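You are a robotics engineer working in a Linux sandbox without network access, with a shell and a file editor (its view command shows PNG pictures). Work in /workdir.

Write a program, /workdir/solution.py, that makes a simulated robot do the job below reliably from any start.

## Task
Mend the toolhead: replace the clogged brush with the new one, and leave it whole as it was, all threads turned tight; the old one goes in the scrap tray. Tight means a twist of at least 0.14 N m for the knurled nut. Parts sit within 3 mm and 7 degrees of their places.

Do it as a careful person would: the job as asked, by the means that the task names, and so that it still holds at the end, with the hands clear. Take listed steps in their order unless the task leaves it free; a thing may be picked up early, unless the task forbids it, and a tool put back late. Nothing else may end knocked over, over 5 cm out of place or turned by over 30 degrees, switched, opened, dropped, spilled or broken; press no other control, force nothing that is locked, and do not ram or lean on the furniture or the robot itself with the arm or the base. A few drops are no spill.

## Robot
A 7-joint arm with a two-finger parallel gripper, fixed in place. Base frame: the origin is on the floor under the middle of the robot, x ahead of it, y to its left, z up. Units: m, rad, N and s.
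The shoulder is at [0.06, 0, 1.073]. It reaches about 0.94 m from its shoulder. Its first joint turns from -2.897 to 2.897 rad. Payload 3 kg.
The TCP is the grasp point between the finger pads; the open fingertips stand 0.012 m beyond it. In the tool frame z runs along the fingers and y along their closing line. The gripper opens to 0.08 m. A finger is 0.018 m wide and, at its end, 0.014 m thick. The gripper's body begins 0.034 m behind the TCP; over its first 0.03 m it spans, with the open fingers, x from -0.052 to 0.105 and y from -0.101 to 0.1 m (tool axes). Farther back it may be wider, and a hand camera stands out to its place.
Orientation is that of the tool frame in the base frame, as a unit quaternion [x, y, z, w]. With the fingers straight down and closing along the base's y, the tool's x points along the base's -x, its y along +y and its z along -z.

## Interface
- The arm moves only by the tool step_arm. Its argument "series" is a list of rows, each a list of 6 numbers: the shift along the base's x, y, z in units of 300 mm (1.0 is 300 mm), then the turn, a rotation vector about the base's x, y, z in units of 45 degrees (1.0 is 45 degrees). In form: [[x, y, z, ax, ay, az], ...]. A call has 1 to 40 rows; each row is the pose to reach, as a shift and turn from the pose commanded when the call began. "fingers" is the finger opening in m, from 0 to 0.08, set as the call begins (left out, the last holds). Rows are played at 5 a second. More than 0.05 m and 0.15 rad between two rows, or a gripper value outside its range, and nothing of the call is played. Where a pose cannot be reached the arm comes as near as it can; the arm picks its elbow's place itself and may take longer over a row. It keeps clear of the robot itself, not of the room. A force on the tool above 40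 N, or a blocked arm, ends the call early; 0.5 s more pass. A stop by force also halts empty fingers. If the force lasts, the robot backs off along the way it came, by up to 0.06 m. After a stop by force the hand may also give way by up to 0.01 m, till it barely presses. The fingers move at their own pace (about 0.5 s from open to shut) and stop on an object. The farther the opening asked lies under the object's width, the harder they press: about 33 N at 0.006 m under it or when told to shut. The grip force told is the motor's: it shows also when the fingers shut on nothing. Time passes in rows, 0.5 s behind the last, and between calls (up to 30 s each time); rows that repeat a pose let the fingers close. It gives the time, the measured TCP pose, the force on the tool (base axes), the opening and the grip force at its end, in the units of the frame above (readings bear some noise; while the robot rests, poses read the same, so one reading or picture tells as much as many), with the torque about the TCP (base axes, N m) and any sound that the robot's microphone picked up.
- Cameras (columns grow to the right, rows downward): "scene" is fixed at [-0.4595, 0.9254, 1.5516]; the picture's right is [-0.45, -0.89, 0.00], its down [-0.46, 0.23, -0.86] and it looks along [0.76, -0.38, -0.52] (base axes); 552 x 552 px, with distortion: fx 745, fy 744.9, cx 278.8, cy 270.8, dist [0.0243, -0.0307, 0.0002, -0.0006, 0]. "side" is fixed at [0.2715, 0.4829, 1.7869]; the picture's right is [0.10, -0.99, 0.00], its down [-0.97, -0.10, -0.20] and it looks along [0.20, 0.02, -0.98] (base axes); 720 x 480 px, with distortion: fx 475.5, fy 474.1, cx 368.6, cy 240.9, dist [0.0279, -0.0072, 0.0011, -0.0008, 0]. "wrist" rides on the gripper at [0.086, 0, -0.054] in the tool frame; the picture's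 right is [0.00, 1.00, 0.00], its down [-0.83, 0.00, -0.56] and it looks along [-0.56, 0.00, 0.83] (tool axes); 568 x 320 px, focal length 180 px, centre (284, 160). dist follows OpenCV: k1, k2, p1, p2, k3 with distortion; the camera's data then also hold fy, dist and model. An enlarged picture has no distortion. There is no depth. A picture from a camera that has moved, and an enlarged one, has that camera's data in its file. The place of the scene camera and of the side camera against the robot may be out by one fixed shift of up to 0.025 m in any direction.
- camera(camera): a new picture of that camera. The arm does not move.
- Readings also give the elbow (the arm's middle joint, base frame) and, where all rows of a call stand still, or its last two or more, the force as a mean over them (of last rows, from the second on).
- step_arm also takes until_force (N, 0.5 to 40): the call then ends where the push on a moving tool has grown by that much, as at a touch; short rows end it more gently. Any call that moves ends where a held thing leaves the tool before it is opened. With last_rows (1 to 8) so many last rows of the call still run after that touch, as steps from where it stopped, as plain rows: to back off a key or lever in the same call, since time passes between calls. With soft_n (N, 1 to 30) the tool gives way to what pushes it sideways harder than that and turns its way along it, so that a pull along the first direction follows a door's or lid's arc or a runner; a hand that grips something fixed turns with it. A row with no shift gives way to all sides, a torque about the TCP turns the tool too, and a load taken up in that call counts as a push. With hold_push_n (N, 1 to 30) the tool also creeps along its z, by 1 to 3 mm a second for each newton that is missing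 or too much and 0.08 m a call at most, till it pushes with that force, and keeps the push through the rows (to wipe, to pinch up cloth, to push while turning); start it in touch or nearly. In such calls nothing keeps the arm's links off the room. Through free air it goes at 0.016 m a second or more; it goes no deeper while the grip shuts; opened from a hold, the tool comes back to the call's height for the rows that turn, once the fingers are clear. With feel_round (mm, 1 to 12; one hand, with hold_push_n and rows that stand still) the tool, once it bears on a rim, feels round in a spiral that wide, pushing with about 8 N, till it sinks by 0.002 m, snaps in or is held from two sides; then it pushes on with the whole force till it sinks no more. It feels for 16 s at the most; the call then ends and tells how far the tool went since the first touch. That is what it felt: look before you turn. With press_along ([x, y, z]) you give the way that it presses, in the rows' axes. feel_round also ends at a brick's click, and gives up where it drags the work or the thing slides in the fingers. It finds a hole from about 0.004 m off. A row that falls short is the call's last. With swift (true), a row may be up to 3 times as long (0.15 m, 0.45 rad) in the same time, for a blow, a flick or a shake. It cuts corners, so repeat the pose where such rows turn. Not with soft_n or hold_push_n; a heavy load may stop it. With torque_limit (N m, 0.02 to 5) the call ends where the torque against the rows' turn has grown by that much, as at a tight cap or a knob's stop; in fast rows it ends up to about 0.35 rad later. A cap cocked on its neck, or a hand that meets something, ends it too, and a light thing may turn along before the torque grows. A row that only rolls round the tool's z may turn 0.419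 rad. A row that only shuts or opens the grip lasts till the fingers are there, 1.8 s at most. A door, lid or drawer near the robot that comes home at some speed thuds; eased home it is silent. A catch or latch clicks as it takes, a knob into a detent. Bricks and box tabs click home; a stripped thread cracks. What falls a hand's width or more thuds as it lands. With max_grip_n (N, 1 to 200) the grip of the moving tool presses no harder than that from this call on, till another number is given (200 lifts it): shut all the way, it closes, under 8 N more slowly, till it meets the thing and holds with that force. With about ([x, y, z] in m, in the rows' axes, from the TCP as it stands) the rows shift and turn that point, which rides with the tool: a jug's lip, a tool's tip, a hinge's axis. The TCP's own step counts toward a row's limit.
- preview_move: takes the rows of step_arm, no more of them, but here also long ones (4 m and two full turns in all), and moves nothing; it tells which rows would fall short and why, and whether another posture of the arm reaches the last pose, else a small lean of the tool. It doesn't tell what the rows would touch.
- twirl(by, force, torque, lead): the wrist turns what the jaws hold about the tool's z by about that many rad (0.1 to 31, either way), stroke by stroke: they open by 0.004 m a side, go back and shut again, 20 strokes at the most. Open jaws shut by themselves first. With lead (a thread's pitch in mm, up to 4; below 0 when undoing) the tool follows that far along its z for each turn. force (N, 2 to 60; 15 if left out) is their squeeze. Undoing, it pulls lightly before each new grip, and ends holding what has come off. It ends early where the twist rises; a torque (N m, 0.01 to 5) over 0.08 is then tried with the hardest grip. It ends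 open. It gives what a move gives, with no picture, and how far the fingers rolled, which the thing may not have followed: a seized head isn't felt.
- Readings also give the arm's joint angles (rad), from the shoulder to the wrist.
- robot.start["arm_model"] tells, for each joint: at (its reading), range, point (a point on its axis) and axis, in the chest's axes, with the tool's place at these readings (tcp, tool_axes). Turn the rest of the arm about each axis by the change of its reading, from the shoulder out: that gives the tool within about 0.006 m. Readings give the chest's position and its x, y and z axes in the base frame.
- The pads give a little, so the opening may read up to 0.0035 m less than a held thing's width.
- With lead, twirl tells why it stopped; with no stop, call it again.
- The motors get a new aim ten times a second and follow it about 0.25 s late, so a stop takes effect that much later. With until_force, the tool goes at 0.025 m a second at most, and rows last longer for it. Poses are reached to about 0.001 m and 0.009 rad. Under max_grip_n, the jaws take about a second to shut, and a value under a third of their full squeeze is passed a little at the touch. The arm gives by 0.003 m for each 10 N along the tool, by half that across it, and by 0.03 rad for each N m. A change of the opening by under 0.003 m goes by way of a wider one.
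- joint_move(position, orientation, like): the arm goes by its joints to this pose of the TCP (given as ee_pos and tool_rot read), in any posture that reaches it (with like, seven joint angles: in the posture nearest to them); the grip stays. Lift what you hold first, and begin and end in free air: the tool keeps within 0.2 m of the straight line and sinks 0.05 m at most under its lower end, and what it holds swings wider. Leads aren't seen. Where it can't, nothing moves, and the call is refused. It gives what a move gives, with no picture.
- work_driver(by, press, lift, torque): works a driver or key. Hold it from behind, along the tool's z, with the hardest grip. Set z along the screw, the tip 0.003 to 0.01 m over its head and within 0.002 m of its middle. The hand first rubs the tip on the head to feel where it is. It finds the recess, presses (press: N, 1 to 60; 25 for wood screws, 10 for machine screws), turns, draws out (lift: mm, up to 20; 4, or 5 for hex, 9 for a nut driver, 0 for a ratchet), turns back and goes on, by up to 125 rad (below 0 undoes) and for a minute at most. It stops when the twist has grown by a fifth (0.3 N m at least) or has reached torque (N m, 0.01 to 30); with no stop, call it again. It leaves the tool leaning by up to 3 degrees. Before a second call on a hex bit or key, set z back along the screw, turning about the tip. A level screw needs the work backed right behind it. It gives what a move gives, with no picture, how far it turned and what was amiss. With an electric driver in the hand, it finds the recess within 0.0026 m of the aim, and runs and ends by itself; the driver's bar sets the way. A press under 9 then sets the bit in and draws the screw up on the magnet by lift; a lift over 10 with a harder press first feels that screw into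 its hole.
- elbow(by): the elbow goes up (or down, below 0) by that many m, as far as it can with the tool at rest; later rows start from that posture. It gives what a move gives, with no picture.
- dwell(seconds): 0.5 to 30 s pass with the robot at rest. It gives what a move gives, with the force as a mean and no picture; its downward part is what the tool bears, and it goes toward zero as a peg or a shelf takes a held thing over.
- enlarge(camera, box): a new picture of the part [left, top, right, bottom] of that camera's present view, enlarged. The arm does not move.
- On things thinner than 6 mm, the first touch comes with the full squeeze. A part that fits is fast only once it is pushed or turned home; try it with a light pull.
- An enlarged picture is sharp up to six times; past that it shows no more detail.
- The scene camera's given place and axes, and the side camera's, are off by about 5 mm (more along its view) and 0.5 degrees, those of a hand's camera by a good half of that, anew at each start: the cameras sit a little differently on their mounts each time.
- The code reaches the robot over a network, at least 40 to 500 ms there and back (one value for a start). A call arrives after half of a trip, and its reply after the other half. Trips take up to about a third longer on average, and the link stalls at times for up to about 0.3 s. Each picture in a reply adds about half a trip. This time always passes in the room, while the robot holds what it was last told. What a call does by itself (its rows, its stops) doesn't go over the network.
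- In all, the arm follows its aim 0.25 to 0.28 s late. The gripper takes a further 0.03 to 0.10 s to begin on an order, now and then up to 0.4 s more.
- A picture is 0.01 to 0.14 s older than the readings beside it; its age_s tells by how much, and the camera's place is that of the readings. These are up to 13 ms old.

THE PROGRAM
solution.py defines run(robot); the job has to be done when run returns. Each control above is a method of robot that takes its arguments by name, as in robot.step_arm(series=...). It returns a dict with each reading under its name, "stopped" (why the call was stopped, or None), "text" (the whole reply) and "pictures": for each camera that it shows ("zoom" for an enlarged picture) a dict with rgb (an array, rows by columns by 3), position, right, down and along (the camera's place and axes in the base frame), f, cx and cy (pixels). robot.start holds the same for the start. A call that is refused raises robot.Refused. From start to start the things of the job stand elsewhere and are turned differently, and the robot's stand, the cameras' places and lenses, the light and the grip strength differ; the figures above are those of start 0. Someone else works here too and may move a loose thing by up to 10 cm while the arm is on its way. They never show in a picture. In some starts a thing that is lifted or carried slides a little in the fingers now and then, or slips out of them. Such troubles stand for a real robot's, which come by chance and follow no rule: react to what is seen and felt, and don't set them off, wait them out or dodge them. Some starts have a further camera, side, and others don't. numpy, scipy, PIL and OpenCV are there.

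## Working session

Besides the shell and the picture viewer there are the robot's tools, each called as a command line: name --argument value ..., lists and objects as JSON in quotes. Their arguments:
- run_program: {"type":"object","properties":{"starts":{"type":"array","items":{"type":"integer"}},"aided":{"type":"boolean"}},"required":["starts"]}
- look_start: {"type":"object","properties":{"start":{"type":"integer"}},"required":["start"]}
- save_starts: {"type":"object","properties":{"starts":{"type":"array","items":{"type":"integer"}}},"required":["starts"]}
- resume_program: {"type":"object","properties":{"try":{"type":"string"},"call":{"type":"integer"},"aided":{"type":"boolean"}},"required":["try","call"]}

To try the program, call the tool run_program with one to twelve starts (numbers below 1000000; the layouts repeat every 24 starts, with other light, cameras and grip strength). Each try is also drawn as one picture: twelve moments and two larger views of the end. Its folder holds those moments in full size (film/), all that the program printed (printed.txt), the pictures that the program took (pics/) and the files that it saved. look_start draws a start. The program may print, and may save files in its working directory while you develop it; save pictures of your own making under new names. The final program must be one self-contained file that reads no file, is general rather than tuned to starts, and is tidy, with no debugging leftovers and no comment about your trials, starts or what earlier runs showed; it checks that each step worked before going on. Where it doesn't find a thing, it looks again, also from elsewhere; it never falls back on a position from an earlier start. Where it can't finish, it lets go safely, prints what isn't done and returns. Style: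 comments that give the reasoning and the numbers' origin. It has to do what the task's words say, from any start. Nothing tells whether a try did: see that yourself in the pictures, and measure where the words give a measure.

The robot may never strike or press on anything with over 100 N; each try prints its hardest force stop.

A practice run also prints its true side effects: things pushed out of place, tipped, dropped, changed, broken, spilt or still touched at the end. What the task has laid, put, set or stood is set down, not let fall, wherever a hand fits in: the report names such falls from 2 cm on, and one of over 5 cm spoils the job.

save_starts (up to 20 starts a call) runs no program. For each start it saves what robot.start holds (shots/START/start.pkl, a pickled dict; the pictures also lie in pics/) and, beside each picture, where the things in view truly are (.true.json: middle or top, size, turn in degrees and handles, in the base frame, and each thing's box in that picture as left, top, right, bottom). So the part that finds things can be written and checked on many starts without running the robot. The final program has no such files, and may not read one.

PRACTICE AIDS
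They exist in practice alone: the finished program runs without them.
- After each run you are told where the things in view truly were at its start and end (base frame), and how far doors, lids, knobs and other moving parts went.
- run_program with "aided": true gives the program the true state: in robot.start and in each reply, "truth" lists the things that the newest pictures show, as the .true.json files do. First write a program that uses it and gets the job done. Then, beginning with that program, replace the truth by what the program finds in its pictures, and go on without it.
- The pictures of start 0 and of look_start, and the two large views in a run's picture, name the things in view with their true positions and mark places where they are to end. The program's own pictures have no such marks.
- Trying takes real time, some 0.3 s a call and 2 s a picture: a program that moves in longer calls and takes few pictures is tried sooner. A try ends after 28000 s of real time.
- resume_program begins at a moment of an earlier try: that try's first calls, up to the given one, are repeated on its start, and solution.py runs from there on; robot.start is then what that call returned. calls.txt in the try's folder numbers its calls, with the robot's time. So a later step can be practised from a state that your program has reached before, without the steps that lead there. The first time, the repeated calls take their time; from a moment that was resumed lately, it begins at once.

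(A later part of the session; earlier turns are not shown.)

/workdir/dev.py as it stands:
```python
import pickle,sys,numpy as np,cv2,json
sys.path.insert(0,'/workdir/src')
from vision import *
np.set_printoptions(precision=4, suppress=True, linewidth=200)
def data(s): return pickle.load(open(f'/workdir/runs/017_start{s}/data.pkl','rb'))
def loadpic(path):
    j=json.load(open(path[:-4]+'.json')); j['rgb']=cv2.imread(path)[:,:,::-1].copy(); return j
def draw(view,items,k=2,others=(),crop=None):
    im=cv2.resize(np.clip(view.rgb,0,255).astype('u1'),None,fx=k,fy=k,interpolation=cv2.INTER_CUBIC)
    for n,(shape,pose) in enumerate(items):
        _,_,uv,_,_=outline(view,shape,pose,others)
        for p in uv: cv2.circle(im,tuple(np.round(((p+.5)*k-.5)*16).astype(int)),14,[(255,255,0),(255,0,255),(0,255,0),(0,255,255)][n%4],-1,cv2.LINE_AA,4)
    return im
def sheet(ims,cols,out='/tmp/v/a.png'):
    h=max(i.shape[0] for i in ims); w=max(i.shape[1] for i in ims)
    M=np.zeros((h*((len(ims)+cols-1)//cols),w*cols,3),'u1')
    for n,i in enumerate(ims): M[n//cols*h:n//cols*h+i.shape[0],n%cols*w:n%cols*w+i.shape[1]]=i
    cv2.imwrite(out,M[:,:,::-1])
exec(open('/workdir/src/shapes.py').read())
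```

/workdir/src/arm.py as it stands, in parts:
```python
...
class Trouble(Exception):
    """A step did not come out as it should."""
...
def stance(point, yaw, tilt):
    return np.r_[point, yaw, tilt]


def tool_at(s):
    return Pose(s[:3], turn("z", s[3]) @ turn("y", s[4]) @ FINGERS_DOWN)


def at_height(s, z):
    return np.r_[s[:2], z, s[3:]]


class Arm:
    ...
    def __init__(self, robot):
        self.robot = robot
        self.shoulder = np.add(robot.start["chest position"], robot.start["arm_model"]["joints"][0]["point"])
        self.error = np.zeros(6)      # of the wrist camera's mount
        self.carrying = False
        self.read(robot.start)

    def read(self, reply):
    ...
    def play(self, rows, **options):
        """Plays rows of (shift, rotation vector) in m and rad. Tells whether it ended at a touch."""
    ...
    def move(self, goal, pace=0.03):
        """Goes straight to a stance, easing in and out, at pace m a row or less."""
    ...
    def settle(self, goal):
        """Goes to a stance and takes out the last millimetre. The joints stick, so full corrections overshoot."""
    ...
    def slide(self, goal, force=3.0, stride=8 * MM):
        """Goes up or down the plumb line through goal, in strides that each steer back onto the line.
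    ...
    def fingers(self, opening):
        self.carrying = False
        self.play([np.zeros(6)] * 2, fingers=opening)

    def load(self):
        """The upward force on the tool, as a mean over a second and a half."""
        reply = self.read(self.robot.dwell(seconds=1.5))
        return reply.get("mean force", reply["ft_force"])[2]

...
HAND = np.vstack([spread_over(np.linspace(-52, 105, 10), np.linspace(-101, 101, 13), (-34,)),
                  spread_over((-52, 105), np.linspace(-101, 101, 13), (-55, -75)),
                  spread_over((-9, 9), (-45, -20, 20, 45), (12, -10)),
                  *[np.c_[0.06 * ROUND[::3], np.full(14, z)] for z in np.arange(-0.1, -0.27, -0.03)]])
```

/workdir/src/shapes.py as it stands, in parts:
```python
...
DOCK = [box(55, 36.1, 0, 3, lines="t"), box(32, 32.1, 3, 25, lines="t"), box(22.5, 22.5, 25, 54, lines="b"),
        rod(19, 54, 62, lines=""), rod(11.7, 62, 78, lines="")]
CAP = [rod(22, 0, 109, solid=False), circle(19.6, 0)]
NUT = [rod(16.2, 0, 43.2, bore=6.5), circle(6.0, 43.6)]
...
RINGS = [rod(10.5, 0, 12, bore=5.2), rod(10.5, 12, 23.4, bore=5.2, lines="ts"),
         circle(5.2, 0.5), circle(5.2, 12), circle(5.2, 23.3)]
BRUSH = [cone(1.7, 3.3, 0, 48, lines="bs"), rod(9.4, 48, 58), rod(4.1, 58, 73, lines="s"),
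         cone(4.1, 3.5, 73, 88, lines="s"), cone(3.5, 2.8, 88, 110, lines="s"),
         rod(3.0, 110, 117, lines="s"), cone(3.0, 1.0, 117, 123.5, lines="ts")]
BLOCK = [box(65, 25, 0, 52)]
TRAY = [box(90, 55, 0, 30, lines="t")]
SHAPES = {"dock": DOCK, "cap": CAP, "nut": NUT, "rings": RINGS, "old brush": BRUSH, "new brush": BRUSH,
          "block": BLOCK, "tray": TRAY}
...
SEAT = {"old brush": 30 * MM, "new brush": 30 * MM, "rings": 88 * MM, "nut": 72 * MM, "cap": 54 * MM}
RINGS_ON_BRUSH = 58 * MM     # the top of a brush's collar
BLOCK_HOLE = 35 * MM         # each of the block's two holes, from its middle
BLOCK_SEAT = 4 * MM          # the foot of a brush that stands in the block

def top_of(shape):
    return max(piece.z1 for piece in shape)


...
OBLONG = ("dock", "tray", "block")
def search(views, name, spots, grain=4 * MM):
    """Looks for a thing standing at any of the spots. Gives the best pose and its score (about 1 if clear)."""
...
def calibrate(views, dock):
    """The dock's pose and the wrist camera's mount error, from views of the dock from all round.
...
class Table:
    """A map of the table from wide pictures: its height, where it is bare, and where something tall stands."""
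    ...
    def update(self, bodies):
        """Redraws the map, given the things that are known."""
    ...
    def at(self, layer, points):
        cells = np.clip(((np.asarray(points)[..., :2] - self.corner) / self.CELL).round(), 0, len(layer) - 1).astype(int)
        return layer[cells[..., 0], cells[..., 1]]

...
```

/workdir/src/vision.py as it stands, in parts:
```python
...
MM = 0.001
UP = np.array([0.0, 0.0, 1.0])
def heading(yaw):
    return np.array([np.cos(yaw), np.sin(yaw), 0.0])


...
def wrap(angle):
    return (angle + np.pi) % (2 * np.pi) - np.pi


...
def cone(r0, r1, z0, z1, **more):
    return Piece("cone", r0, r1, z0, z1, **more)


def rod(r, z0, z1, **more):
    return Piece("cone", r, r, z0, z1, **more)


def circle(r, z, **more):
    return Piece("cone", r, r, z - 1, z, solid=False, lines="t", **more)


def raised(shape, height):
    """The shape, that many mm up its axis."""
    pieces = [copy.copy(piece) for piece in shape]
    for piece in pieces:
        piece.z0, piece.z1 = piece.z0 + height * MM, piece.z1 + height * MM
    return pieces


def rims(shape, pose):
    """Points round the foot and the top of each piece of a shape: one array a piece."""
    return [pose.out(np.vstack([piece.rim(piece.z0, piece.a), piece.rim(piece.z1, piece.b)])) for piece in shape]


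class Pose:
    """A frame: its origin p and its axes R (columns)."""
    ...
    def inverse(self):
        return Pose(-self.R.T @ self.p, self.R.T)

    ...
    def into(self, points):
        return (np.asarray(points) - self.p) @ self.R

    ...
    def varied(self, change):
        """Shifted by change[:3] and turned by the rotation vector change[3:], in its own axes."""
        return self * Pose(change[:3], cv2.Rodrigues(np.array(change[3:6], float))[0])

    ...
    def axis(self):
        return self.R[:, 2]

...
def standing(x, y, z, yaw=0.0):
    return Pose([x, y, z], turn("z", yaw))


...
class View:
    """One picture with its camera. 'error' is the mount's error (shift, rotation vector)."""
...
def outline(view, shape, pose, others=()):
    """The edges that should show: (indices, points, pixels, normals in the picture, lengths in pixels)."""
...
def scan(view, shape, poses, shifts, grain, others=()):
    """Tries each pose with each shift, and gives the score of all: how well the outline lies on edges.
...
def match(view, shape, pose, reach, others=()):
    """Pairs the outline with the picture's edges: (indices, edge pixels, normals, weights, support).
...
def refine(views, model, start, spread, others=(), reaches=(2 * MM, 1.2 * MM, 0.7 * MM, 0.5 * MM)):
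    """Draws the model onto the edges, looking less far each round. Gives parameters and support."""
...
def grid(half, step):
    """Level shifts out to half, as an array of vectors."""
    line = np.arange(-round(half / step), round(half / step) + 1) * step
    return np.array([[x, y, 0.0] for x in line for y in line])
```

```bash
cd /workdir; sed -i 's/robot.start\["arm_model"\]\["joints"\]\[0\]\["point"\]/robot.start["arm_model"]["point"][0]/' src/arm.py
cat > src/job.py <<'E'


# ---------------------------------------------------------------------------------------------
# The job
# ---------------------------------------------------------------------------------------------

PARTS = ("cap", "nut", "rings", "old brush", "new brush")


class Job:
    def __init__(self, robot):
        self.robot, self.arm = robot, Arm(robot)
        self.places = {}        # where each thing is believed to stand
        self.name = None        # the part in the fingers,
        self.held = None        # its pose in the tool frame,
        self.shape = None       # and its shape with whatever rides on it
        self.table = None

    # ----- finding things -----

    def survey(self):
        """Maps the table from above and finds the dock, the tray and the block."""
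        arm, scene = self.arm, self.robot.start["pictures"]["scene"]
        # The scene camera points at the work, which gives the first bearing to look in.
        eye, along = np.array(scene["position"]), np.array(scene["along"])
        ahead = arm.bearing(eye + along * (arm.shoulder[2] - 0.3 - eye[2]) / along[2])
        height = arm.shoulder[2] + 0.05
        arm.move(at_height(arm.stance, max(height, arm.pose.p[2])))
        views = []
        for bearings in ((-0.36, 0, 0.36), (0.7, 0.18, -0.18, -0.7), (-1.1, -1.5, 1.1, 1.5)):
            for bearing in ahead + np.array(bearings):
                point = [*(arm.shoulder + 0.55 * heading(bearing))[:2], height]
                arm.move(stance(point, (ahead + bearing) / 2, 0.3), pace=0.04)
                views.append(arm.view())
            table = self.table = Table(views, arm.shoulder)
            # The things show as islands in the bare table.
            spots = table.spots(table.top & (table.to_clutter < 0.012) & ndimage.binary_dilation(table.bare, iterations=16))
            self.places = {}
            for name in OBLONG:
                pose, score = search(views, name, spots, table.CELL)
                if score > 0.3:
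                    self.places[name] = fit_standing(views, SHAPES[name], pose, 8 * MM, oblong=True)[0]
            if len(self.places) == len(OBLONG):
                return
        raise Trouble("not found on the table: " + ", ".join(n for n in OBLONG if n not in self.places))

    def measure_toolhead(self):
        """Looks at the dock from all round, which gives its place, the table's height and the camera's error."""
        arm, table, dock = self.arm, self.table, self.places["dock"]
        bearing = arm.bearing(dock.p)
        views = []
        # Yaw, tilt and height over the table. Two heights and a strong lean pin down the camera's depth.
        for yaw, tilt, height in ((0.0, 0.0, 0.33), (-0.9, 0.0, 0.22), (0.7, 0.0, 0.22), (2.2, 0.0, 0.22),
                                  (3.1, 0.8, 0.25), (2.6, 0.3, 0.38)):
            s = self.vantage(stance(dock.p + height * UP, bearing + yaw, tilt))
            while arm.slack(s) < 0.005:
                s[:3] -= 0.01 * heading(bearing)
            arm.move(s, pace=0.04)
            arm.settle(arm.stance)
            views.append(arm.view(np.vstack(rims(DOCK, dock)) * 1.25 - 0.25 * dock.p))
        table.views.append(arm.view())
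        dock, arm.error, support = calibrate(views, dock)
        if support < 0.6:
            raise Trouble("the dock could not be measured")
        table.z = dock.p[2]
        for view in table.views:
            view.camera = view.given.varied(arm.error)
        for name in ("tray", "block"):
            rough = standing(*self.places[name].p[:2], table.z, self.places[name].yaw)
            self.places[name] = fit_standing(table.views, SHAPES[name], rough, 20 * MM, oblong=True)[0]
        self.places["dock"] = dock
        for name in ("cap", "nut", "rings", "old brush"):
            self.places[name] = self.seat(name)
        block = self.places["block"]
        holes = [Pose(block.out([side * BLOCK_HOLE, 0, BLOCK_SEAT])) for side in (1, -1)]
        scores = [sum(scan(view, BRUSH[1:], [hole], grid(3 * MM, MM), MM).max() for view in table.views) for hole in holes]
        self.places["new brush"] = holes[int(np.argmax(scores))]
        table.update(self.bodies())

    def seat(self, name):
        return Pose(self.places["dock"].p + SEAT[name] * UP)

    def bodies(self, without=()):
        return [(SHAPES[name], pose) for name, pose in self.places.items() if name not in without]

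    def in_hand(self):
        return [(self.shape, self.arm.pose * self.held)] if self.name else []

    def together(self, name):
        """The things that stand on or in one another with this one, itself included."""
        here = self.places[name].p
        return [n for n, pose in self.places.items() if np.hypot(*(pose.p - here)[:2]) < BLOCK_HOLE + 4 * MM]

    def glance(self):
        """Checks the loose things in view, since someone may have moved them. Tells whether one has moved."""
        view, moved = self.arm.view(), False
        for name in ("block", "tray", "cap", "nut"):
            if name not in self.places or "dock" in self.together(name):
                continue
            old = self.places[name]
            if match(view, SHAPES[name], old, 2 * MM, self.in_hand())[4] > 0.5:
                continue
            spots = old.p + grid(0.13, 4 * MM)
            pose, score = search([view], name, spots[self.table.at(self.table.to_edge, spots) > 0])
            if score < 0.3:
                continue
            pose, support = fit_standing([view], SHAPES[name], pose, 6 * MM, name in OBLONG, self.in_hand())
            if support > 0.5:
                self.relocate(name, pose)
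                moved |= np.linalg.norm(pose.p - old.p) > 5 * MM
        return moved

    def relocate(self, name, pose):
        """Notes a thing's new place. What stands in the block goes with it."""
        old = self.places[name]
        if name == "block":
            pose = standing(*pose.p, old.yaw + wrap(2 * (pose.yaw - old.yaw)) / 2)
            for rider in self.together(name):
                if rider in ("new brush", "rings"):
                    self.places[rider] = Pose(pose.out(old.into(self.places[rider].p)))
        self.places[name] = pose

    def measure(self, name, shape=None, within=6 * MM):
        """Measures an upright thing in an enlarged picture. Tells whether it is there."""
        shape, pose = shape or SHAPES[name], self.places[name]
        view = self.arm.view(np.vstack([np.vstack(rims(shape, pose.moved(d))) for d in grid(within, within)]))
        found, support = fit_standing([view], shape, pose, within, name in OBLONG, self.in_hand())
        if support > 0.45:
            self.relocate(name, found)
        return support > 0.45

    def measure_held(self):
        """Sees how the part lies in the fingers now."""
        points = np.vstack(rims(self.shape, self.arm.pose * self.held))
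        view = self.arm.view(np.vstack([points + d for d in 7 * MM * np.vstack([np.eye(3), -np.eye(3)])]))
        held, support = fit_held(view, self.shape, self.held)
        if support > 0.4:
            self.held = held
        return support > 0.4

    # ----- choosing stances and ways -----

    def board_gaps(self, points):
        """The gap to the tall things (the leaflet, 0.27 m high): if they were upright, and as it leans back."""
        height = points[:, 2] - self.table.z
        gap = self.table.at(self.table.to_tall, points) + 2 * np.maximum(height - 0.27, 0)
        return gap.min(), (gap + 0.4 * height).min()

    def best_yaw(self, stance_for, ignore):
        """Of the stances that stance_for(yaw) gives, the one with most room and reach: (cost, stance)."""
        arm = self.arm
        tops = np.vstack([r[len(r) // 2::2] for shape, pose in self.bodies(ignore) for r in rims(shape, pose)])
        bearing = arm.bearing(stance_for(0.0, False)[:3])
        best = (np.inf, None)
        for yaw in bearing + arm.YAWS:
            s = stance_for(yaw, True)
            if s is None:
                continue
            slack = min(arm.slack(s), arm.slack(at_height(s, self.table.z + 0.27)))
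            if slack < 0:
                continue
            points = tool_at(s).out(HAND)
            upright, leaning = self.board_gaps(points)
            apart = points[:, None] - tops[np.hypot(*(tops - s[:3])[:, :2].T) < 0.3]
            apart[..., 2] = np.maximum(apart[..., 2], 0)
            gap = min(np.linalg.norm(apart, axis=2).min(initial=1), leaning)
            # 3 cm of room and of reach are plenty; among such stances the shortest turn wins.
            lack = np.maximum(np.array([0.03 - gap, 0.3 * (0.04 - upright), 0.6 * (0.03 - slack)]), 0) / 0.01
            cost = lack @ lack + 0.05 * abs(yaw - arm.stance[3])
            if cost < best[0]:
                best = (cost, s)
        return best

    def plan(self, point, tilts, ignore, then=None):
        """The best stance with the TCP at point. then: (point, ignore) that the same tilt must serve next."""
        options = []
        for tilt in tilts:
            cost, s = self.best_yaw(lambda yaw, _: stance(point, yaw, tilt), ignore)
            if then:
                cost += self.best_yaw(lambda yaw, _: stance(then[0], yaw, tilt), then[1])[0]
            options.append((cost + abs(tilt - tilts[0]), s))
        cost, s = min(options, key=lambda option: option[0])
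        if not np.isfinite(cost):
            raise Trouble("a thing is out of reach")
        return s

    def aloft(self, s):
        """The stance, raised till the hand and its load pass 2 cm over every known thing."""
        tool = tool_at(s)
        lowest = np.vstack([tool.out(HAND), *(rims(self.shape, tool * self.held) if self.name else [])])[:, 2].min()
        highest = max(np.vstack(rims(shape, pose))[:, 2].max() for shape, pose in self.bodies())
        return at_height(s, s[2] + highest + 0.02 - lowest)

    @staticmethod
    def vantage(s):
        """A leaning hand has its fingers in the camera's way, so it looks from a little behind."""
        return np.r_[s[:3] + 0.085 * np.sin(max(s[4], 0)) * heading(s[3]), s[3:]]

    def travel(self, goal):
        """Rises, goes over everything and ends aloft over goal; nearer to the robot where need be."""
        arm = self.arm
        z = max(self.aloft(arm.stance + k * (goal - arm.stance))[2] for k in (0, 0.5, 1))
        start, end = at_height(arm.stance, max(z, arm.pose.p[2])), at_height(goal, z)

        def drawn_in(s, radius):
            out = (s[:3] - arm.shoulder)[:2]
            return np.r_[arm.shoulder[:2] + out * min(1, radius / np.linalg.norm(out)), s[2:]]

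        def margin(route):
            steps = [a + k * (b - a) for a, b in zip(route, route[1:]) for k in np.linspace(0, 1, 13)]
            least = min(arm.slack(s) for s in (start, end))
            return min(min(arm.slack(s) - min(least, 0.01) + MM,
                           self.board_gaps(np.vstack([tool_at(s).out(HAND), *self.load_points(s)]))[1] - 0.025)
                       for s in steps)

        routes = [[start, drawn_in(start, r), drawn_in(end, r), end] for r in (1.0, 0.7, 0.62, 0.54)]
        route = max(routes, key=lambda r: min(margin(r), 0))
        for s in route:
            if np.abs(s - arm.stance).max() > 4 * MM:
                arm.move(s)
        if z - self.aloft(goal)[2] > 0.02:
            arm.move(self.aloft(goal))

    def load_points(self, s):
        return rims(self.shape, tool_at(s) * self.held) if self.name else []

    def approach(self, planner):
        """Goes to look at the stance that planner gives, and plans anew while things turn out to have moved."""
        for _ in range(5):
            goal = planner()
            self.travel(self.vantage(goal))
            if not self.glance():
                return goal
        raise Trouble("the things keep moving")

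    def parking(self, name):
        """A bare spot in easy reach, far enough from everything for the hand (0.145 m round) to work."""
        table, arm = self.table, self.arm
        spots = table.spots((table.to_clutter > 0.04) & (table.to_edge > 0.05))
        spots = spots[np.abs(np.linalg.norm((spots - arm.shoulder)[:, :2], axis=1) - 0.56) < 0.16]
        if len(spots) == 0:
            raise Trouble("no room on the table")
        room = 0.21 if name == "cap" else 0.14
        cost = np.linalg.norm(spots - self.places["dock"].p, axis=1)
        for other, pose in self.places.items():
            wanted = 0.19 if other in ("tray", "cap") else room
            cost += 8 * np.maximum(wanted - np.linalg.norm((spots - pose.p)[:, :2], axis=1), 0)
        cost += 5 * np.maximum(0.13 - table.at(table.to_edge, spots), 0)
        cost += 8 * np.maximum(0.15 - table.at(table.to_tall, spots), 0)
        return spots[cost.argmin()]

    # ----- taking and putting -----

    def grip(self, name, goal, opening, width, shape=None):
        """Comes down over a part with the fingers that far open, and shuts them on its width."""
        arm = self.arm
        arm.fingers(opening)
        arm.settle(at_height(goal, arm.pose.p[2]))
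        if arm.slide(goal, stride=0.015) and arm.pose.p[2] - goal[2] > 4 * MM:
            raise Trouble(f"the hand met something above the {name}")
        arm.settle(at_height(goal, max(goal[2], arm.pose.p[2] - MM)))
        self.shut(name, width, shape)

    def shut(self, name, width, shape=None):
        arm = self.arm
        arm.fingers(0.0)
        # The pads give by up to 3.5 mm.
        if not -4 * MM < arm.opening - width < 3 * MM:
            raise Trouble(f"the fingers missed the {name}")
        self.hold(name, shape)

    def hold(self, name, shape=None):
        pose = self.places.pop(name)
        held = self.arm.pose.inverse() * pose
        held.p[1] = 0      # the fingers centre it between them
        self.name, self.shape, self.held = name, shape or SHAPES[name], held
        self.arm.carrying = True

    def lift(self, clear):
        """Draws the part straight up: carefully till its foot is at the height clear, then aloft."""
        arm = self.arm
        top = self.aloft(arm.stance)
        free = at_height(top, min(top[2], arm.pose.p[2] + clear - (arm.pose * self.held).p[2]))
        if arm.slide(free, force=6, stride=0.012):
            raise Trouble(f"the {self.name} is caught")
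        arm.move(top)

    def upright(self, foot, yaw):
        """The stance that stands the held part upright with its foot there."""
        tilt = np.arctan2(self.held.axis[0], -self.held.axis[2])
        return stance(foot - tool_at(stance([0, 0, 0], yaw, tilt)).R @ self.held.p, yaw, tilt)

    def plan_upright(self, foot, ignore):
        cost, s = self.best_yaw(lambda yaw, _: self.upright(foot, yaw), ignore)
        if s is None:
            raise Trouble(f"the {self.name}'s place is out of reach")
        return s

    def lower(self, foot, mouth):
        """Lowers the held part toward foot, lining it up first just over the height mouth.

        Gives how far above that foot it came to rest.
        """
        arm, yaw = self.arm, self.arm.stance[3]
        self.measure_held()
        goal = self.upright(foot, yaw)
        arm.settle(at_height(goal, arm.pose.p[2]))
        over = at_height(goal, goal[2] + mouth + 8 * MM - foot[2])
        if over[2] < arm.pose.p[2] - 0.02:
            arm.slide(over, stride=0.06)
            self.measure_held()
            goal = self.upright(foot, yaw)
            over = at_height(goal, goal[2] + mouth + 8 * MM - foot[2])
        arm.settle(over)
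        arm.slide(at_height(goal, goal[2] - 6 * MM), stride=6 * MM)
        return arm.pose.p[2] - goal[2]

    def let_go(self, pose, opening):
        """Opens the fingers, notes the part's place and rises."""
        self.arm.fingers(opening)
        self.places[self.name], self.name = pose, None
        self.arm.move(self.aloft(self.arm.stance), pace=0.015)

    def park(self, opening):
        """Stands the held part on the table."""
        name = self.name
        self.approach(lambda: self.plan_upright(self.parking(name), ()))
        foot = (self.arm.pose * self.held).p * [1, 1, 0] + self.table.z * UP
        if self.lower(foot, self.table.z) > 8 * MM:
            raise Trouble(f"the {name} met something above the table")
        self.let_go(Pose(foot), opening)
        if not self.measure(name):
            raise Trouble(f"the {name} does not stand where it was put")

    def take(self, name, height, tilts, opening, width, then=None, shape=None):
        """Finds an upright part and grips it that high over its foot."""
        def planner():
            return self.plan(self.places[name].p + height * UP, tilts, self.together(name), then)

        goal = self.approach(planner)
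        if not self.measure(name, shape):
            raise Trouble(f"the {name} is not where it should be")
        self.grip(name, stance(self.places[name].p + height * UP, *goal[3:]), opening, width, shape)

    # ----- the steps -----

    def cap_off(self):
        arm = self.arm
        self.take("cap", 91 * MM, (0, 0.3), 0.07, 44 * MM)
        # A straight pull would lift the whole toolhead out of its dock; a small twist pops the cap.
        for twist in (0.2, -0.4, 0.5):
            arm.move(arm.stance + [0, 0, 0, twist, 0])
            if "pop" in str(arm.reply.get("heard")):
                break
        self.lift(self.seat("old brush").p[2] + top_of(BRUSH))
        self.park(0.07)

    def nut_stance(self):
        """Upright over the nut, the palm (34 mm behind the TCP) 2.5 mm clear of the brush's tip."""
        point = self.seat("old brush").p + (124 - 34 + 2.5) * MM * UP
        return stance(point, self.arm.bearing(point) + 0.8, 0)

    def nut_off(self):
        arm = self.arm
        goal = self.approach(self.nut_stance)
        self.measure("nut")
        self.grip("nut", goal, 0.05, 32 * MM)
        self.places["nut"], self.name, arm.carrying = self.seat("nut"), None, False
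        for _ in range(4):
            reply = arm.read(self.robot.twirl(by=-12, force=25, torque=0.5, lead=-1.5))
            if "come off" in (reply["stopped"] or ""):
                break
        else:
            raise Trouble("the nut does not come off")
        # It is now held by its very top; let it rest on the thread and take it deeper.
        self.places["nut"] = self.seat("nut").moved(6 * MM * UP)
        arm.fingers(0.045)
        self.grip("nut", np.r_[goal[:3], arm.stance[3], 0], 0.045, 32 * MM)
        self.lift(self.seat("old brush").p[2] + top_of(BRUSH))
        self.park(0.05)

    def move_rings(self):
        # An upright hand meets the brush's tip before it reaches the lower ring; leaning 50 degrees, it holds both.
        self.take("rings", 12 * MM, (0.87,), 0.04, 21 * MM)
        self.lift(self.seat("old brush").p[2] + top_of(BRUSH))
        self.approach(lambda: self.plan_upright(self.places["new brush"].p + RINGS_ON_BRUSH * UP, self.together("block")))
        self.measure("block")
        if not self.measure("new brush", BRUSH[1:]):
            raise Trouble("the new brush is not in its block")
        brush = self.places["new brush"].p
        if self.lower(brush + RINGS_ON_BRUSH * UP, brush[2] + top_of(BRUSH)) > 8 * MM:
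            raise Trouble("the rings do not go down the new brush")
        self.let_go(Pose(brush + RINGS_ON_BRUSH * UP), 0.035)

    def scrap_old_brush(self):
        arm = self.arm
        # Taken with the hand leaning back, it lies nearly level once the hand leans forward.
        self.take("old brush", 90 * MM, (-0.78, -0.65), 0.03, 8 * MM, shape=BRUSH[1:])
        self.shape = BRUSH
        self.lift(self.table.z + top_of(DOCK))
        self.measure_held()

        def laid(yaw, strict):
            tray = self.places["tray"]
            if strict and abs(np.sin(yaw - tray.yaw)) > 0.55:
                return None
            tilt = self.upright(tray.p, yaw)[4] + np.radians(80)
            middle = tool_at(stance([0, 0, 0], yaw, tilt)).R @ self.held.out([0, 0, 62 * MM])
            return stance(tray.p + 0.017 * UP - middle, yaw, tilt)

        def planner():
            s = self.best_yaw(laid, ("tray",))[1]
            if s is None:
                raise Trouble("the tray is out of reach")
            return s

        yaw = self.approach(planner)[3]
        self.measure("tray", within=8 * MM)
        self.measure_held()
        goal = laid(yaw, False)
        arm.settle(at_height(goal, arm.pose.p[2]))
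        arm.slide(at_height(goal, goal[2] + 0.03), stride=0.06)
        arm.slide(at_height(goal, goal[2] - 8 * MM), force=2.5)
        if arm.pose.p[2] - goal[2] > 0.018:
            raise Trouble("the old brush does not get down into the tray")
        self.let_go(arm.pose * self.held, 0.025)
        del self.places["old brush"]
        self.arm.view(np.vstack(rims(TRAY, self.places["tray"])))

    def new_brush_in(self):
        loaded = BRUSH + raised(RINGS[:2], RINGS_ON_BRUSH / MM)
        seat = self.seat("new brush")
        self.take("new brush", 99 * MM, (0, 0.3, 0.55, 0.8), 0.03, 7 * MM, (seat.p + 99 * MM * UP, ("dock",)), loaded[1:])
        self.shape = loaded
        del self.places["rings"]
        self.lift(self.table.z + top_of(BLOCK))
        self.approach(lambda: self.plan_upright(seat.p, ("dock",)))
        self.measure("dock")
        seat = self.seat("new brush")
        if self.lower(seat.p, self.table.z + top_of(DOCK)) > 5 * MM:
            raise Trouble("the new brush does not go into the toolhead")
        self.places["rings"] = self.seat("rings")
        self.let_go(seat, 0.03)
        self.measure("rings")

    def nut_on(self):
        arm = self.arm
        head = self.together("dock")
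        self.take("nut", 46 * MM, (0, 0.3), 0.055, 32 * MM)
        self.lift(self.table.z)
        self.approach(lambda: self.plan_upright(self.seat("nut").p, head))
        self.measure("dock")
        start = self.seat("nut").moved(6 * MM * UP)
        if self.lower(start.p, self.seat("new brush").p[2] + top_of(BRUSH)) > 4 * MM:
            raise Trouble("the nut does not get down to its thread")
        arm.fingers(0.045)
        self.places["nut"], self.name = start, None
        arm.settle(np.r_[self.nut_stance()[:3], arm.stance[3], 0])
        for _ in range(4):
            reply = arm.read(self.robot.twirl(by=12, force=20, torque=0.23, lead=1.5))
            if reply["stopped"]:
                break
        self.places["nut"] = self.seat("nut")
        arm.move(self.aloft(arm.stance), pace=0.015)
        self.measure("nut")

    def cap_on(self):
        arm = self.arm
        head = self.together("dock")
        self.take("cap", 91 * MM, (0, 0.3, 0.55), 0.07, 44 * MM)
        self.lift(self.table.z)
        self.approach(lambda: self.plan_upright(self.seat("cap").p, head))
        self.measure("dock")
        seat = self.seat("cap")
        self.lower(seat.p, self.seat("new brush").p[2] + top_of(BRUSH))
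        before = arm.stance
        arm.play([[0, 0, -k * MM, 0, 0, 0] for k in range(1, 13)], until_force=20)
        arm.move(at_height(arm.stance, before[2] + 0.002), pace=0.003)
        arm.load()
        arm.move(at_height(arm.stance, before[2] + 0.008), pace=0.003)
        arm.load()
        arm.slide(at_height(arm.stance, before[2] - 0.01))
        self.let_go(seat, 0.07)
        self.measure("cap")


def run(robot):
    job = Job(robot)
    steps = [job.survey, job.measure_toolhead, job.cap_off, job.nut_off, job.move_rings, job.scrap_old_brush,
             job.new_brush_in, job.nut_on, job.cap_on]
    for step in steps:
        step()
E
cat > src/hooks.py <<'E'


# ======================= DEV HOOKS =======================
import pickle, time, traceback, sys, os
np.set_printoptions(precision=4, suppress=True, linewidth=220)
LOG = []; SHEET = []; TRUTH = {}; NAMES = {'cap':'storage cap','nut':'knurled nut','old brush':'clogged brush','new brush':'new brush','block':'brush block','tray':'scrap tray','dock':'toolhead body','rings':'rubber buffer'}
class Spy:
    def __init__(s, robot): s._r = robot; s.start = robot.start; s.Refused = robot.Refused; s.n = 0; s.t = 0
    def __getattr__(s, name):
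        f = getattr(s._r, name)
        def g(**k):
            r = f(**k); s.n += 1; s.t = r.get('t', s.t)
            for t in r.get('truth') or []:
                if 'centre' in t or t['name'] not in TRUTH or 'centre' not in TRUTH[t['name']]: TRUTH[t['name']] = t
            st = r.get('stopped'); extra = {q: r[q] for q in r if q in ('heard', 'fingers rolled', 'strokes') or q.startswith('out of')}
            if st or extra or name in ('twirl', 'dwell'):
                print('   #%d %s p=%s w=%.4f/%s F=%s' % (s.n, name, r.get('ee_pos'), r.get('grip_width', 0), r.get('grip_force'), r.get('mean force', r.get('ft_force'))), (st or '').replace('the force on the tool changed by as much as was asked', 'TOUCH').split('; the commanded')[0][:150], extra or '')
            return r
        return g
_vinit = View.__init__
def _vi(s, picture, opening, error):
    _vinit(s, picture, opening, error); s.src = ({k: picture[k] for k in ('rgb', 'position', 'right', 'down', 'along', 'f', 'cx', 'cy')}, opening); s.no = SPY.n
View.__init__ = _vi
def _draw(view, shape, pose, tag, others=()):
    im = np.clip(view.rgb, 0, 255).astype('u1').copy()
    if pose is not None:
        for p in outline(view, shape, pose, others)[2]: cv2.circle(im, tuple(np.round(p * 16).astype(int)), 8, (255, 255, 0), -1, cv2.LINE_AA, 4)
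    cv2.putText(im, '%d %s' % (view.no, tag), (3, 16), 0, .55, (255, 255, 255), 1, cv2.LINE_AA); SHEET.append(im)
def _terr(name, pose):
    t = TRUTH.get(NAMES[name])
    if not t or 'centre' not in t: return ''
    mid = {'dock': .043}.get(name, top_of(SHAPES[name]) / 2 if name != 'rings' else .006)
    return 'err %s tilt %s' % (((pose.out([0, 0, mid]) - t['centre']) * 1e3).round(1), t.get('tilt'))
LAST = {}
_fs, _fh, _se = fit_standing, fit_held, search
def fit_standing(views, shape, pose, within, oblong=False, others=()):
    r = _fs(views, shape, pose, within, oblong, others); LAST['fit'] = (views, shape, pose, within, oblong, others, r); return r
def fit_held(view, shape, held):
    r = _fh(view, shape, held); LAST['held'] = (view, shape, held, r); return r
def _pk(o):
    if isinstance(o, View): return ('view', o.src[0], o.src[1], o.camera.p, o.camera.R, o.no)
    if isinstance(o, Pose): return ('pose', o.p, o.R)
    if isinstance(o, Piece): return ('piece', o.__dict__)
    if isinstance(o, (list, tuple)): return [_pk(x) for x in o]
    if isinstance(o, dict): return {k: _pk(v) for k, v in o.items()}
    return o
def _wrap(cls, name, after):
    f = getattr(cls, name)
    def g(s, *a, **k):
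        r = f(s, *a, **k); after(s, r, *a, **k); return r
    setattr(cls, name, g)
def _a_measure(s, r, name, *a, **k):
    views, shape, pose, within, ob, others, (P, sup) = LAST['fit']
    print('  #%d measure %s sup %.2f d=%s' % (SPY.n, name, sup, ((P.p - pose.p) * 1e3).round(1)), _terr(name, P))
    _draw(views[0], shape, P, '%s %.2f' % (name, sup), others); LOG.append(('measure', name, _pk(LAST['fit']), dict(TRUTH)))
def _a_held(s, r):
    view, shape, held, (P, sup) = LAST['held']
    sw = lambda h: np.arctan2(h.axis[0], -h.axis[2])
    print('  #%d held %s sup %.2f dfoot=%s swing %.3f side %.3f' % (SPY.n, s.name, sup, ((P.p - held.p) * 1e3).round(1), sw(P) - sw(held), P.axis[1]), _terr(s.name, view.tool * P))
    _draw(view, shape, view.tool * P, 'held %s %.2f' % (s.name, sup)); LOG.append(('held', s.name, _pk(LAST['held']), dict(TRUTH)))
_view = Arm.view
def _v(s, points=None):
    v = _view(s, points); LAST['view'] = v; return v
Arm.view = _v
def _a_glance(s, r):
    errs = {n: _terr(n, p) for n, p in s.places.items() if n in ('block', 'tray', 'cap', 'nut')}
    off = {n: e for n, e in errs.items() if e and np.abs(np.array(e[5:e.index(']')].split(), float)[:2]).max() > 5}
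    if r or off: print('  #%d glance moved=%s' % (SPY.n, r), off)
    LOG.append(('glance', None, _pk((LAST['view'], s.places, s.in_hand())), dict(TRUTH)))
def _a_approach(s, r, *a): print('  #%d at %s yaw %.0f (rel %.0f) tilt %.0f slack %.3f' % (SPY.n, r[:3], np.degrees(r[3]), np.degrees(r[3] - s.arm.bearing(r)), np.degrees(r[4]), s.arm.slack(r)))
def _a_lower(s, r, *a): print('  #%d lowered %s rest %.1f' % (SPY.n, s.name, r * 1e3), 'xy', ((s.arm.pose * s.held).p - a[0])[:2].round(4) * 1e3)
def _a_hold(s, r, name, *a): print('  #%d hold %s w %.4f F %s' % (SPY.n, name, s.arm.opening, s.arm.reply['grip_force']), s.held.p)
def _a_head(s, r): print('  error', (s.arm.error * 1e3).round(1), {n: (p.p.round(4), _terr(n, p)) for n, p in s.places.items() if n in ('dock', 'tray', 'block', 'new brush')})
for _n, _f in (('measure', _a_measure), ('measure_held', _a_held), ('glance', _a_glance), ('approach', _a_approach), ('lower', _a_lower), ('hold', _a_hold), ('measure_toolhead', _a_head)): _wrap(Job, _n, _f)
def _pre(name):
    f = getattr(Job, name)
    def g(s, *a, **k):
        print('== %s call %d t %.0f real %.0f' % (name, SPY.n, SPY.t, time.time() - T0)); return f(s, *a, **k)
    g.__name__ = name; setattr(Job, name, g)
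for _n in ('survey', 'measure_toolhead', 'cap_off', 'nut_off', 'move_rings', 'scrap_old_brush', 'new_brush_in', 'nut_on', 'cap_on'): _pre(_n)
_run = run
def run(robot):
    global SPY, T0
    SPY = Spy(robot); T0 = time.time()
    out = sys.stdout; sys.stdout = open('log.txt', 'w', buffering=1); last = 'END'
    try: _run(SPY)
    except Exception as e:
        traceback.print_exc(file=sys.stdout); last = 'EXC %r' % e
        try:
            for k in range(2): robot.dwell(seconds=1)
            for c in ('wrist', 'scene'): SPY.camera(camera=c)
        except Exception: pass
    print('truth', {n: (t.get('centre'), t.get('tilt')) for n, t in TRUTH.items()}); print('real', time.time() - T0)
    sys.stdout.close(); sys.stdout = out; print(last[:200])
    pickle.dump(LOG, open('log.pkl', 'wb'))
    if SHEET:
        SHEET.extend([SHEET[0] * 0] * (-len(SHEET) % 4))
        cv2.imwrite('sheet.jpg', np.vstack([np.hstack(SHEET[i:i + 4]) for i in range(0, len(SHEET), 4)])[:, :, ::-1])
E
cat > build.sh <<'E'
cd /workdir; cat src/vision.py src/shapes.py src/arm.py src/job.py > solution.py
[ "$1" = dev ] && cat src/hooks.py >> solution.py
python -c "import ast;ast.parse(open('solution.py').read())"; wc -l solution.py
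E
sh build.sh dev
```

```text
1327 solution.py
```

run_program --starts '[2]' --aided true

```text
start 2: the program ran to its end; ended at 58 s after 28 calls; force stops 0; side effects: none; picture: runs/019_start2/film.png
truly, at the start (base frame, m): new brush middle [0.406, 0.696, 0.806], turned -13.0 degrees; knurled nut middle [0.438, 0.509, 0.834], turned -45.0 degrees; storage cap middle [0.438, 0.509, 0.849], turned -45.0 degrees; clogged brush middle [0.438, 0.509, 0.832], turned -45.0 degrees; scrap tray top [0.559, 0.382, 0.744], turned -18.0 degrees
truly, at the end (base frame, m): new brush middle [0.406, 0.696, 0.806], turned -13.0 degrees; brass sleeve middle [0.438, 0.509, 0.846], turned -45.0 degrees; knurled nut middle [0.438, 0.509, 0.834], turned -45.0 degrees; storage cap middle [0.438, 0.509, 0.849], turned -45.0 degrees; clogged brush middle [0.438, 0.509, 0.832], turned -45.0 degrees; scrap tray top [0.559, 0.382, 0.744], turned -18.0 degrees; toolhead body middle [0.438, 0.509, 0.783], turned -45.0 degrees; scrap tray middle [0.559, 0.382, 0.755], turned -18.0 degrees; brush block middle [0.372, 0.704, 0.766], turned -13.0 degrees; leaflet middle [0.708, 0.722, 0.873], turned -27.0 degrees
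EXC Trouble('the cap is not where it should be')
```

```bash
cd /workdir; wc -l src/*; cat runs/019_start2/log.txt | cut -c1-400
```

```text
  152 src/arm.py
   98 src/hooks.py
  492 src/job.py
  227 src/shapes.py
  358 src/vision.py
 1327 total
== survey call 0 t 0 real 0
== measure_toolhead call 7 t 10 real 23
  error [-0.   1.5  1.5  0.   0.1  7.2] {'dock': (array([0.439 , 0.509 , 0.7404]), 'err [1.  0.  0.4] tilt 0'), 'tray': (array([0.5591, 0.3833, 0.7404]), 'err [0.1 1.3 0.4] tilt 0'), 'block': (array([0.373 , 0.7049, 0.7404]), 'err [1.  0.9 0.4] tilt 0'), 'new brush': (array([0.4071, 0.6967, 0.7444]), 'err [1.1 0.7 0.2] tilt 0')}
== cap_off call 21 t 48 real 59
  #23 at [0.439  0.509  0.8854] yaw 198 (rel 145) tilt 0 slack 0.168
  #24 measure cap sup 0.36 d=[ 0.4  0.4 -0. ] err [ 1.4  0.5 -0.1] tilt 0
Traceback (most recent call last):
  File "solution.py", line 1315, in run
    try: _run(SPY)
         ~~~~^^^^^
  File "solution.py", line 1229, in run
    step()
    ~~~~^^
  File "solution.py", line 1307, in g
    print('== %s call %d t %.0f real %.0f' % (name, SPY.n, SPY.t, time.time() - T0)); return f(s, *a, **k)
                                                                                             ~^^^^^^^^^^^^
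  File "solution.py", line 1086, in cap_off
    self.take("cap", 91 * MM, (0, 0.3), 0.07, 44 * MM)
    ~~~~~~~~~^^^^^^^^^^^^^^^^^^^^^^^^^^^^^^^^^^^^^^^^^
  File "solution.py", line 1079, in take
    raise Trouble(f"the {name} is not where it should be")
<run_path>.Trouble: the cap is not where it should be
truth {'new brush': ([0.406, 0.696, 0.806], 0), 'knurled nut': ([0.438, 0.509, 0.834], 0), 'storage cap': ([0.438, 0.509, 0.849], 0), 'clogged brush': ([0.438, 0.509, 0.832], 0), 'scrap tray': ([0.559, 0.382, 0.755], 0), 'toolhead body': ([0.438, 0.509, 0.783], 0), 'brush block': ([0.372, 0.704, 0.766], 0), 'leaflet': ([0.708, 0.722, 0.873], 0), 'brass sleeve': ([0.438, 0.509, 0.846], 0), 'rubber 
real 70.94282960891724
```

View /workdir/runs/019_start2/sheet.jpg

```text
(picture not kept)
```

```bash
cd /workdir; cat >> dev.py <<'E'
def unpk(o):
    if isinstance(o,tuple) and o and isinstance(o[0],str):
        if o[0]=='view':
            v=View(o[1],o[2],np.zeros(6)); v.camera=Pose(o[3],o[4]); v.no=o[5]; return v
        if o[0]=='pose': return Pose(o[1],o[2])
        if o[0]=='piece': p=rod(1,0,1); p.__dict__.update(o[1]); return p
    if isinstance(o,list): return [unpk(x) for x in o]
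    if isinstance(o,dict): return {k:unpk(v) for k,v in o.items()}
    return o
def log(run): return pickle.load(open(f'/workdir/runs/{run}/log.pkl','rb'))
E
cat > /tmp/cap.py <<'E'
import sys,time; sys.path.insert(0,'/workdir')
from dev import *
ims=[]
for s in (0,3,6,9,10,11):
    D=data(s); c=np.array(D['truth']['storage cap']['centre'])
    VV=[View(p,0.08,np.zeros(6)) for p in D['cal']]
    d,e,sup=calibrate(VV,standing(c[0],c[1],.74,-np.pi/4))
    sh=lambda x:[rod(x[0],0,x[1],solid=False,lines='ts')]
    x,sup=refine(VV,lambda x:(sh(x),d.moved([x[2]*MM,x[3]*MM,SEAT['cap']]),None),[22,106,0,0],[1,3,.5,.5])
    print(s,x,sup)
    if s==3: ims=[draw(v,[(sh(x)+[circle(22,0)],d.moved([x[2]*MM,x[3]*MM,SEAT['cap']]))],k=3)[150:,500:1200] for v in VV[2:5]]
sheet(ims,3)
E
python /tmp/cap.py
```

```text
0 [ 22.0065 106.3512  -0.2369  -0.1707] 0.7741456114645958
3 [ 22.0636 105.2703   0.0953  -0.0858] 0.7868896537863833
6 [ 21.9637 106.6342  -0.0086  -0.0589] 0.7233425444385614
9 [ 22.0083 106.1905  -0.1932  -0.0197] 0.6943121560713562
10 [ 22.0068 106.8959   0.1271  -0.0038] 0.8435187603689024
11 [ 21.9093 105.9696  -0.103   -0.1314] 0.7043781569656004
```

View /tmp/v/a.png

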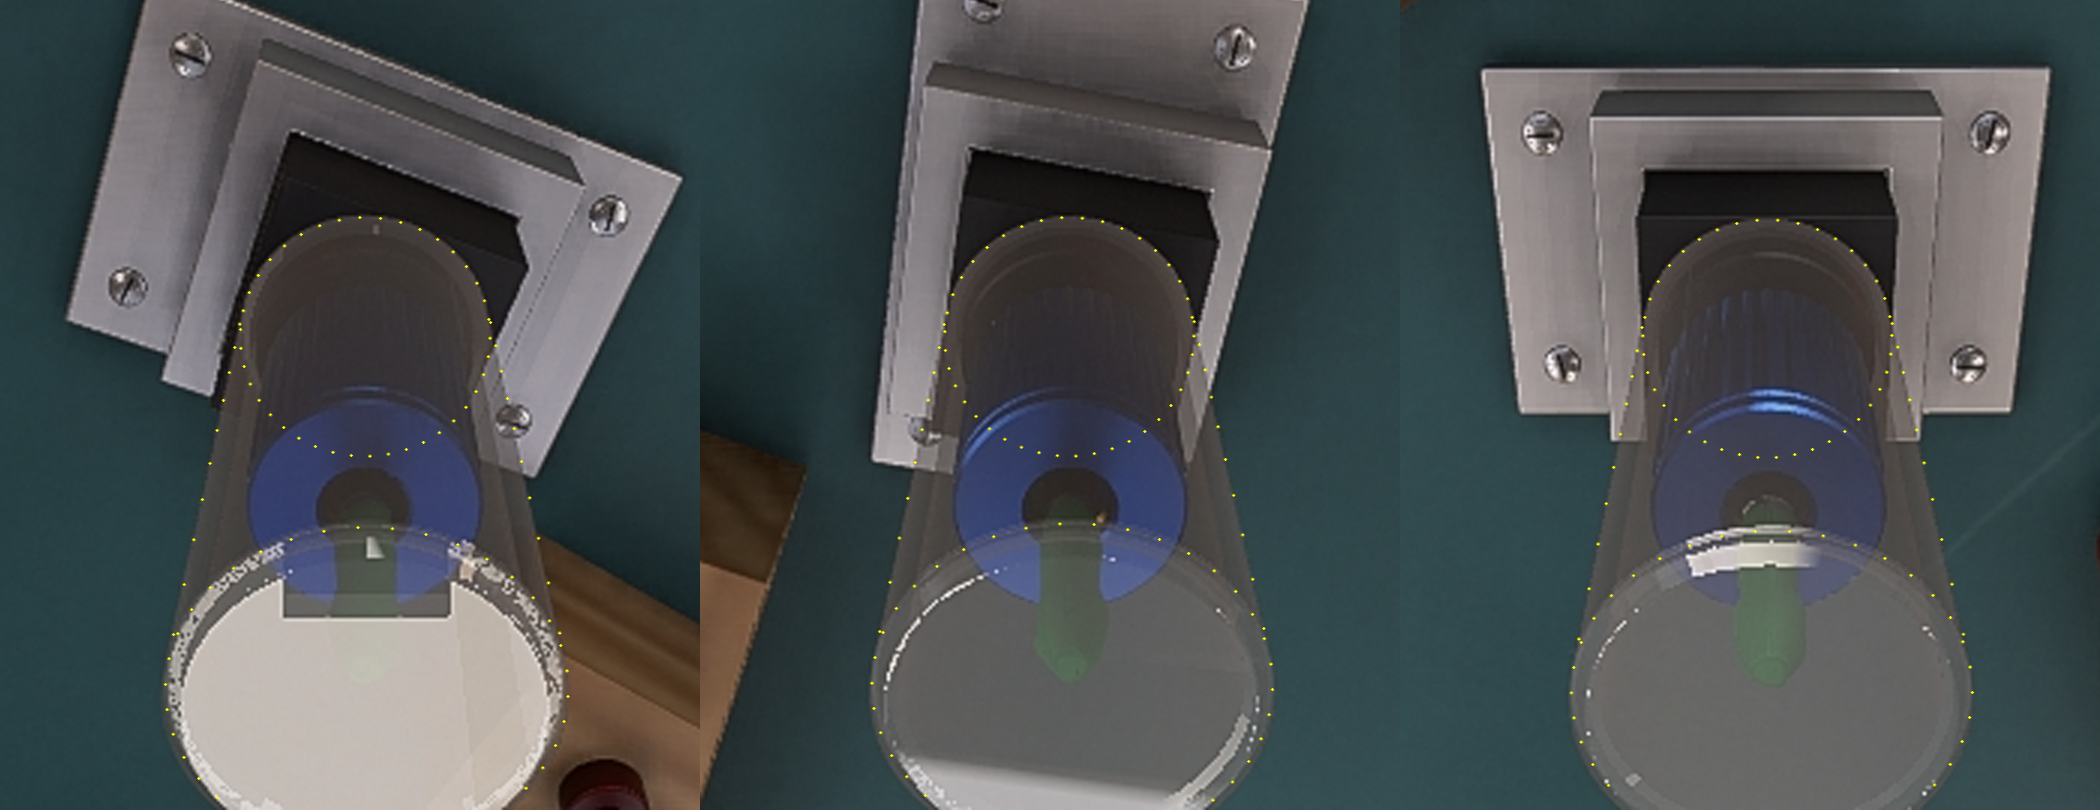

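```bash
cd /workdir; python - <<'E'
s=open('src/shapes.py').read()
s=s.replace('CAP = [rod(22, 0, 109, solid=False), circle(19.6, 0)]','CAP = [rod(22, 0, 106.2, solid=False), cone(22, 19, 106.2, 109, solid=False, lines=""), circle(19.6, 0)]')
s=s.replace('''def top_of(shape):''','''# A fit counts if this share of the outline lies on edges; true fits give 0.6 to 1.
SURE = 0.45


def top_of(shape):''')
open('src/shapes.py','w').write(s)
s=open('src/job.py').read()
s=s.replace('''        found, support = fit_standing([view], shape, pose, within, name in OBLONG, self.in_hand())
        if support > 0.45:
            self.relocate(name, found)
        return support > 0.45''','''        others = self.in_hand() + self.bodies([name])
        found, support = fit_standing([view], shape, pose, within, name in OBLONG, others)
        if support > SURE:
            self.relocate(name, found)
        return support > SURE''')
s=s.replace('''        if support > 0.4:
            self.held = held
        return support > 0.4''','''        if support > SURE:
            self.held = held
        return support > SURE''')
open('src/job.py','w').write(s)
E
echo "SURE = 0.3" >> src/hooks.py; sh build.sh dev
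```

```text
1333 solution.py
```

run_program --starts '[2]' --aided true

```text
start 2: the program ran to its end; ended at 120 s after 73 calls; force stops 1, the hardest at 40 N; side effects: pen body was pushed out of place; pen guard is still touched; picture: runs/020_start2/film.png
truly, at the start (base frame, m): new brush middle [0.406, 0.696, 0.806], turned -13.0 degrees; knurled nut middle [0.438, 0.509, 0.834], turned -45.0 degrees; storage cap middle [0.438, 0.509, 0.849], turned -45.0 degrees; clogged brush middle [0.438, 0.509, 0.832], turned -45.0 degrees; scrap tray top [0.559, 0.382, 0.744], turned -18.0 degrees
truly, at the end (base frame, m): new brush middle [0.406, 0.696, 0.806], turned -13.0 degrees; brass sleeve middle [0.164, 0.685, 0.838], turned -47.0 degrees; knurled nut middle [0.165, 0.684, 0.826], turned -48.0 degrees; storage cap middle [0.165, 0.684, 0.841], turned -38.0 degrees; clogged brush middle [0.164, 0.685, 0.824], turned -47.0 degrees; scrap tray top [0.559, 0.382, 0.744], turned -18.0 degrees; toolhead body middle [0.164, 0.684, 0.775], turned -48.0 degrees; brush block middle [0.372, 0.704, 0.766], turned -13.0 degrees
EXC Trouble('stopped in row 5: the force on the tool passed its limit at 40 N (the readings are from after the stop); the commanded pose is now the measured one')
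```

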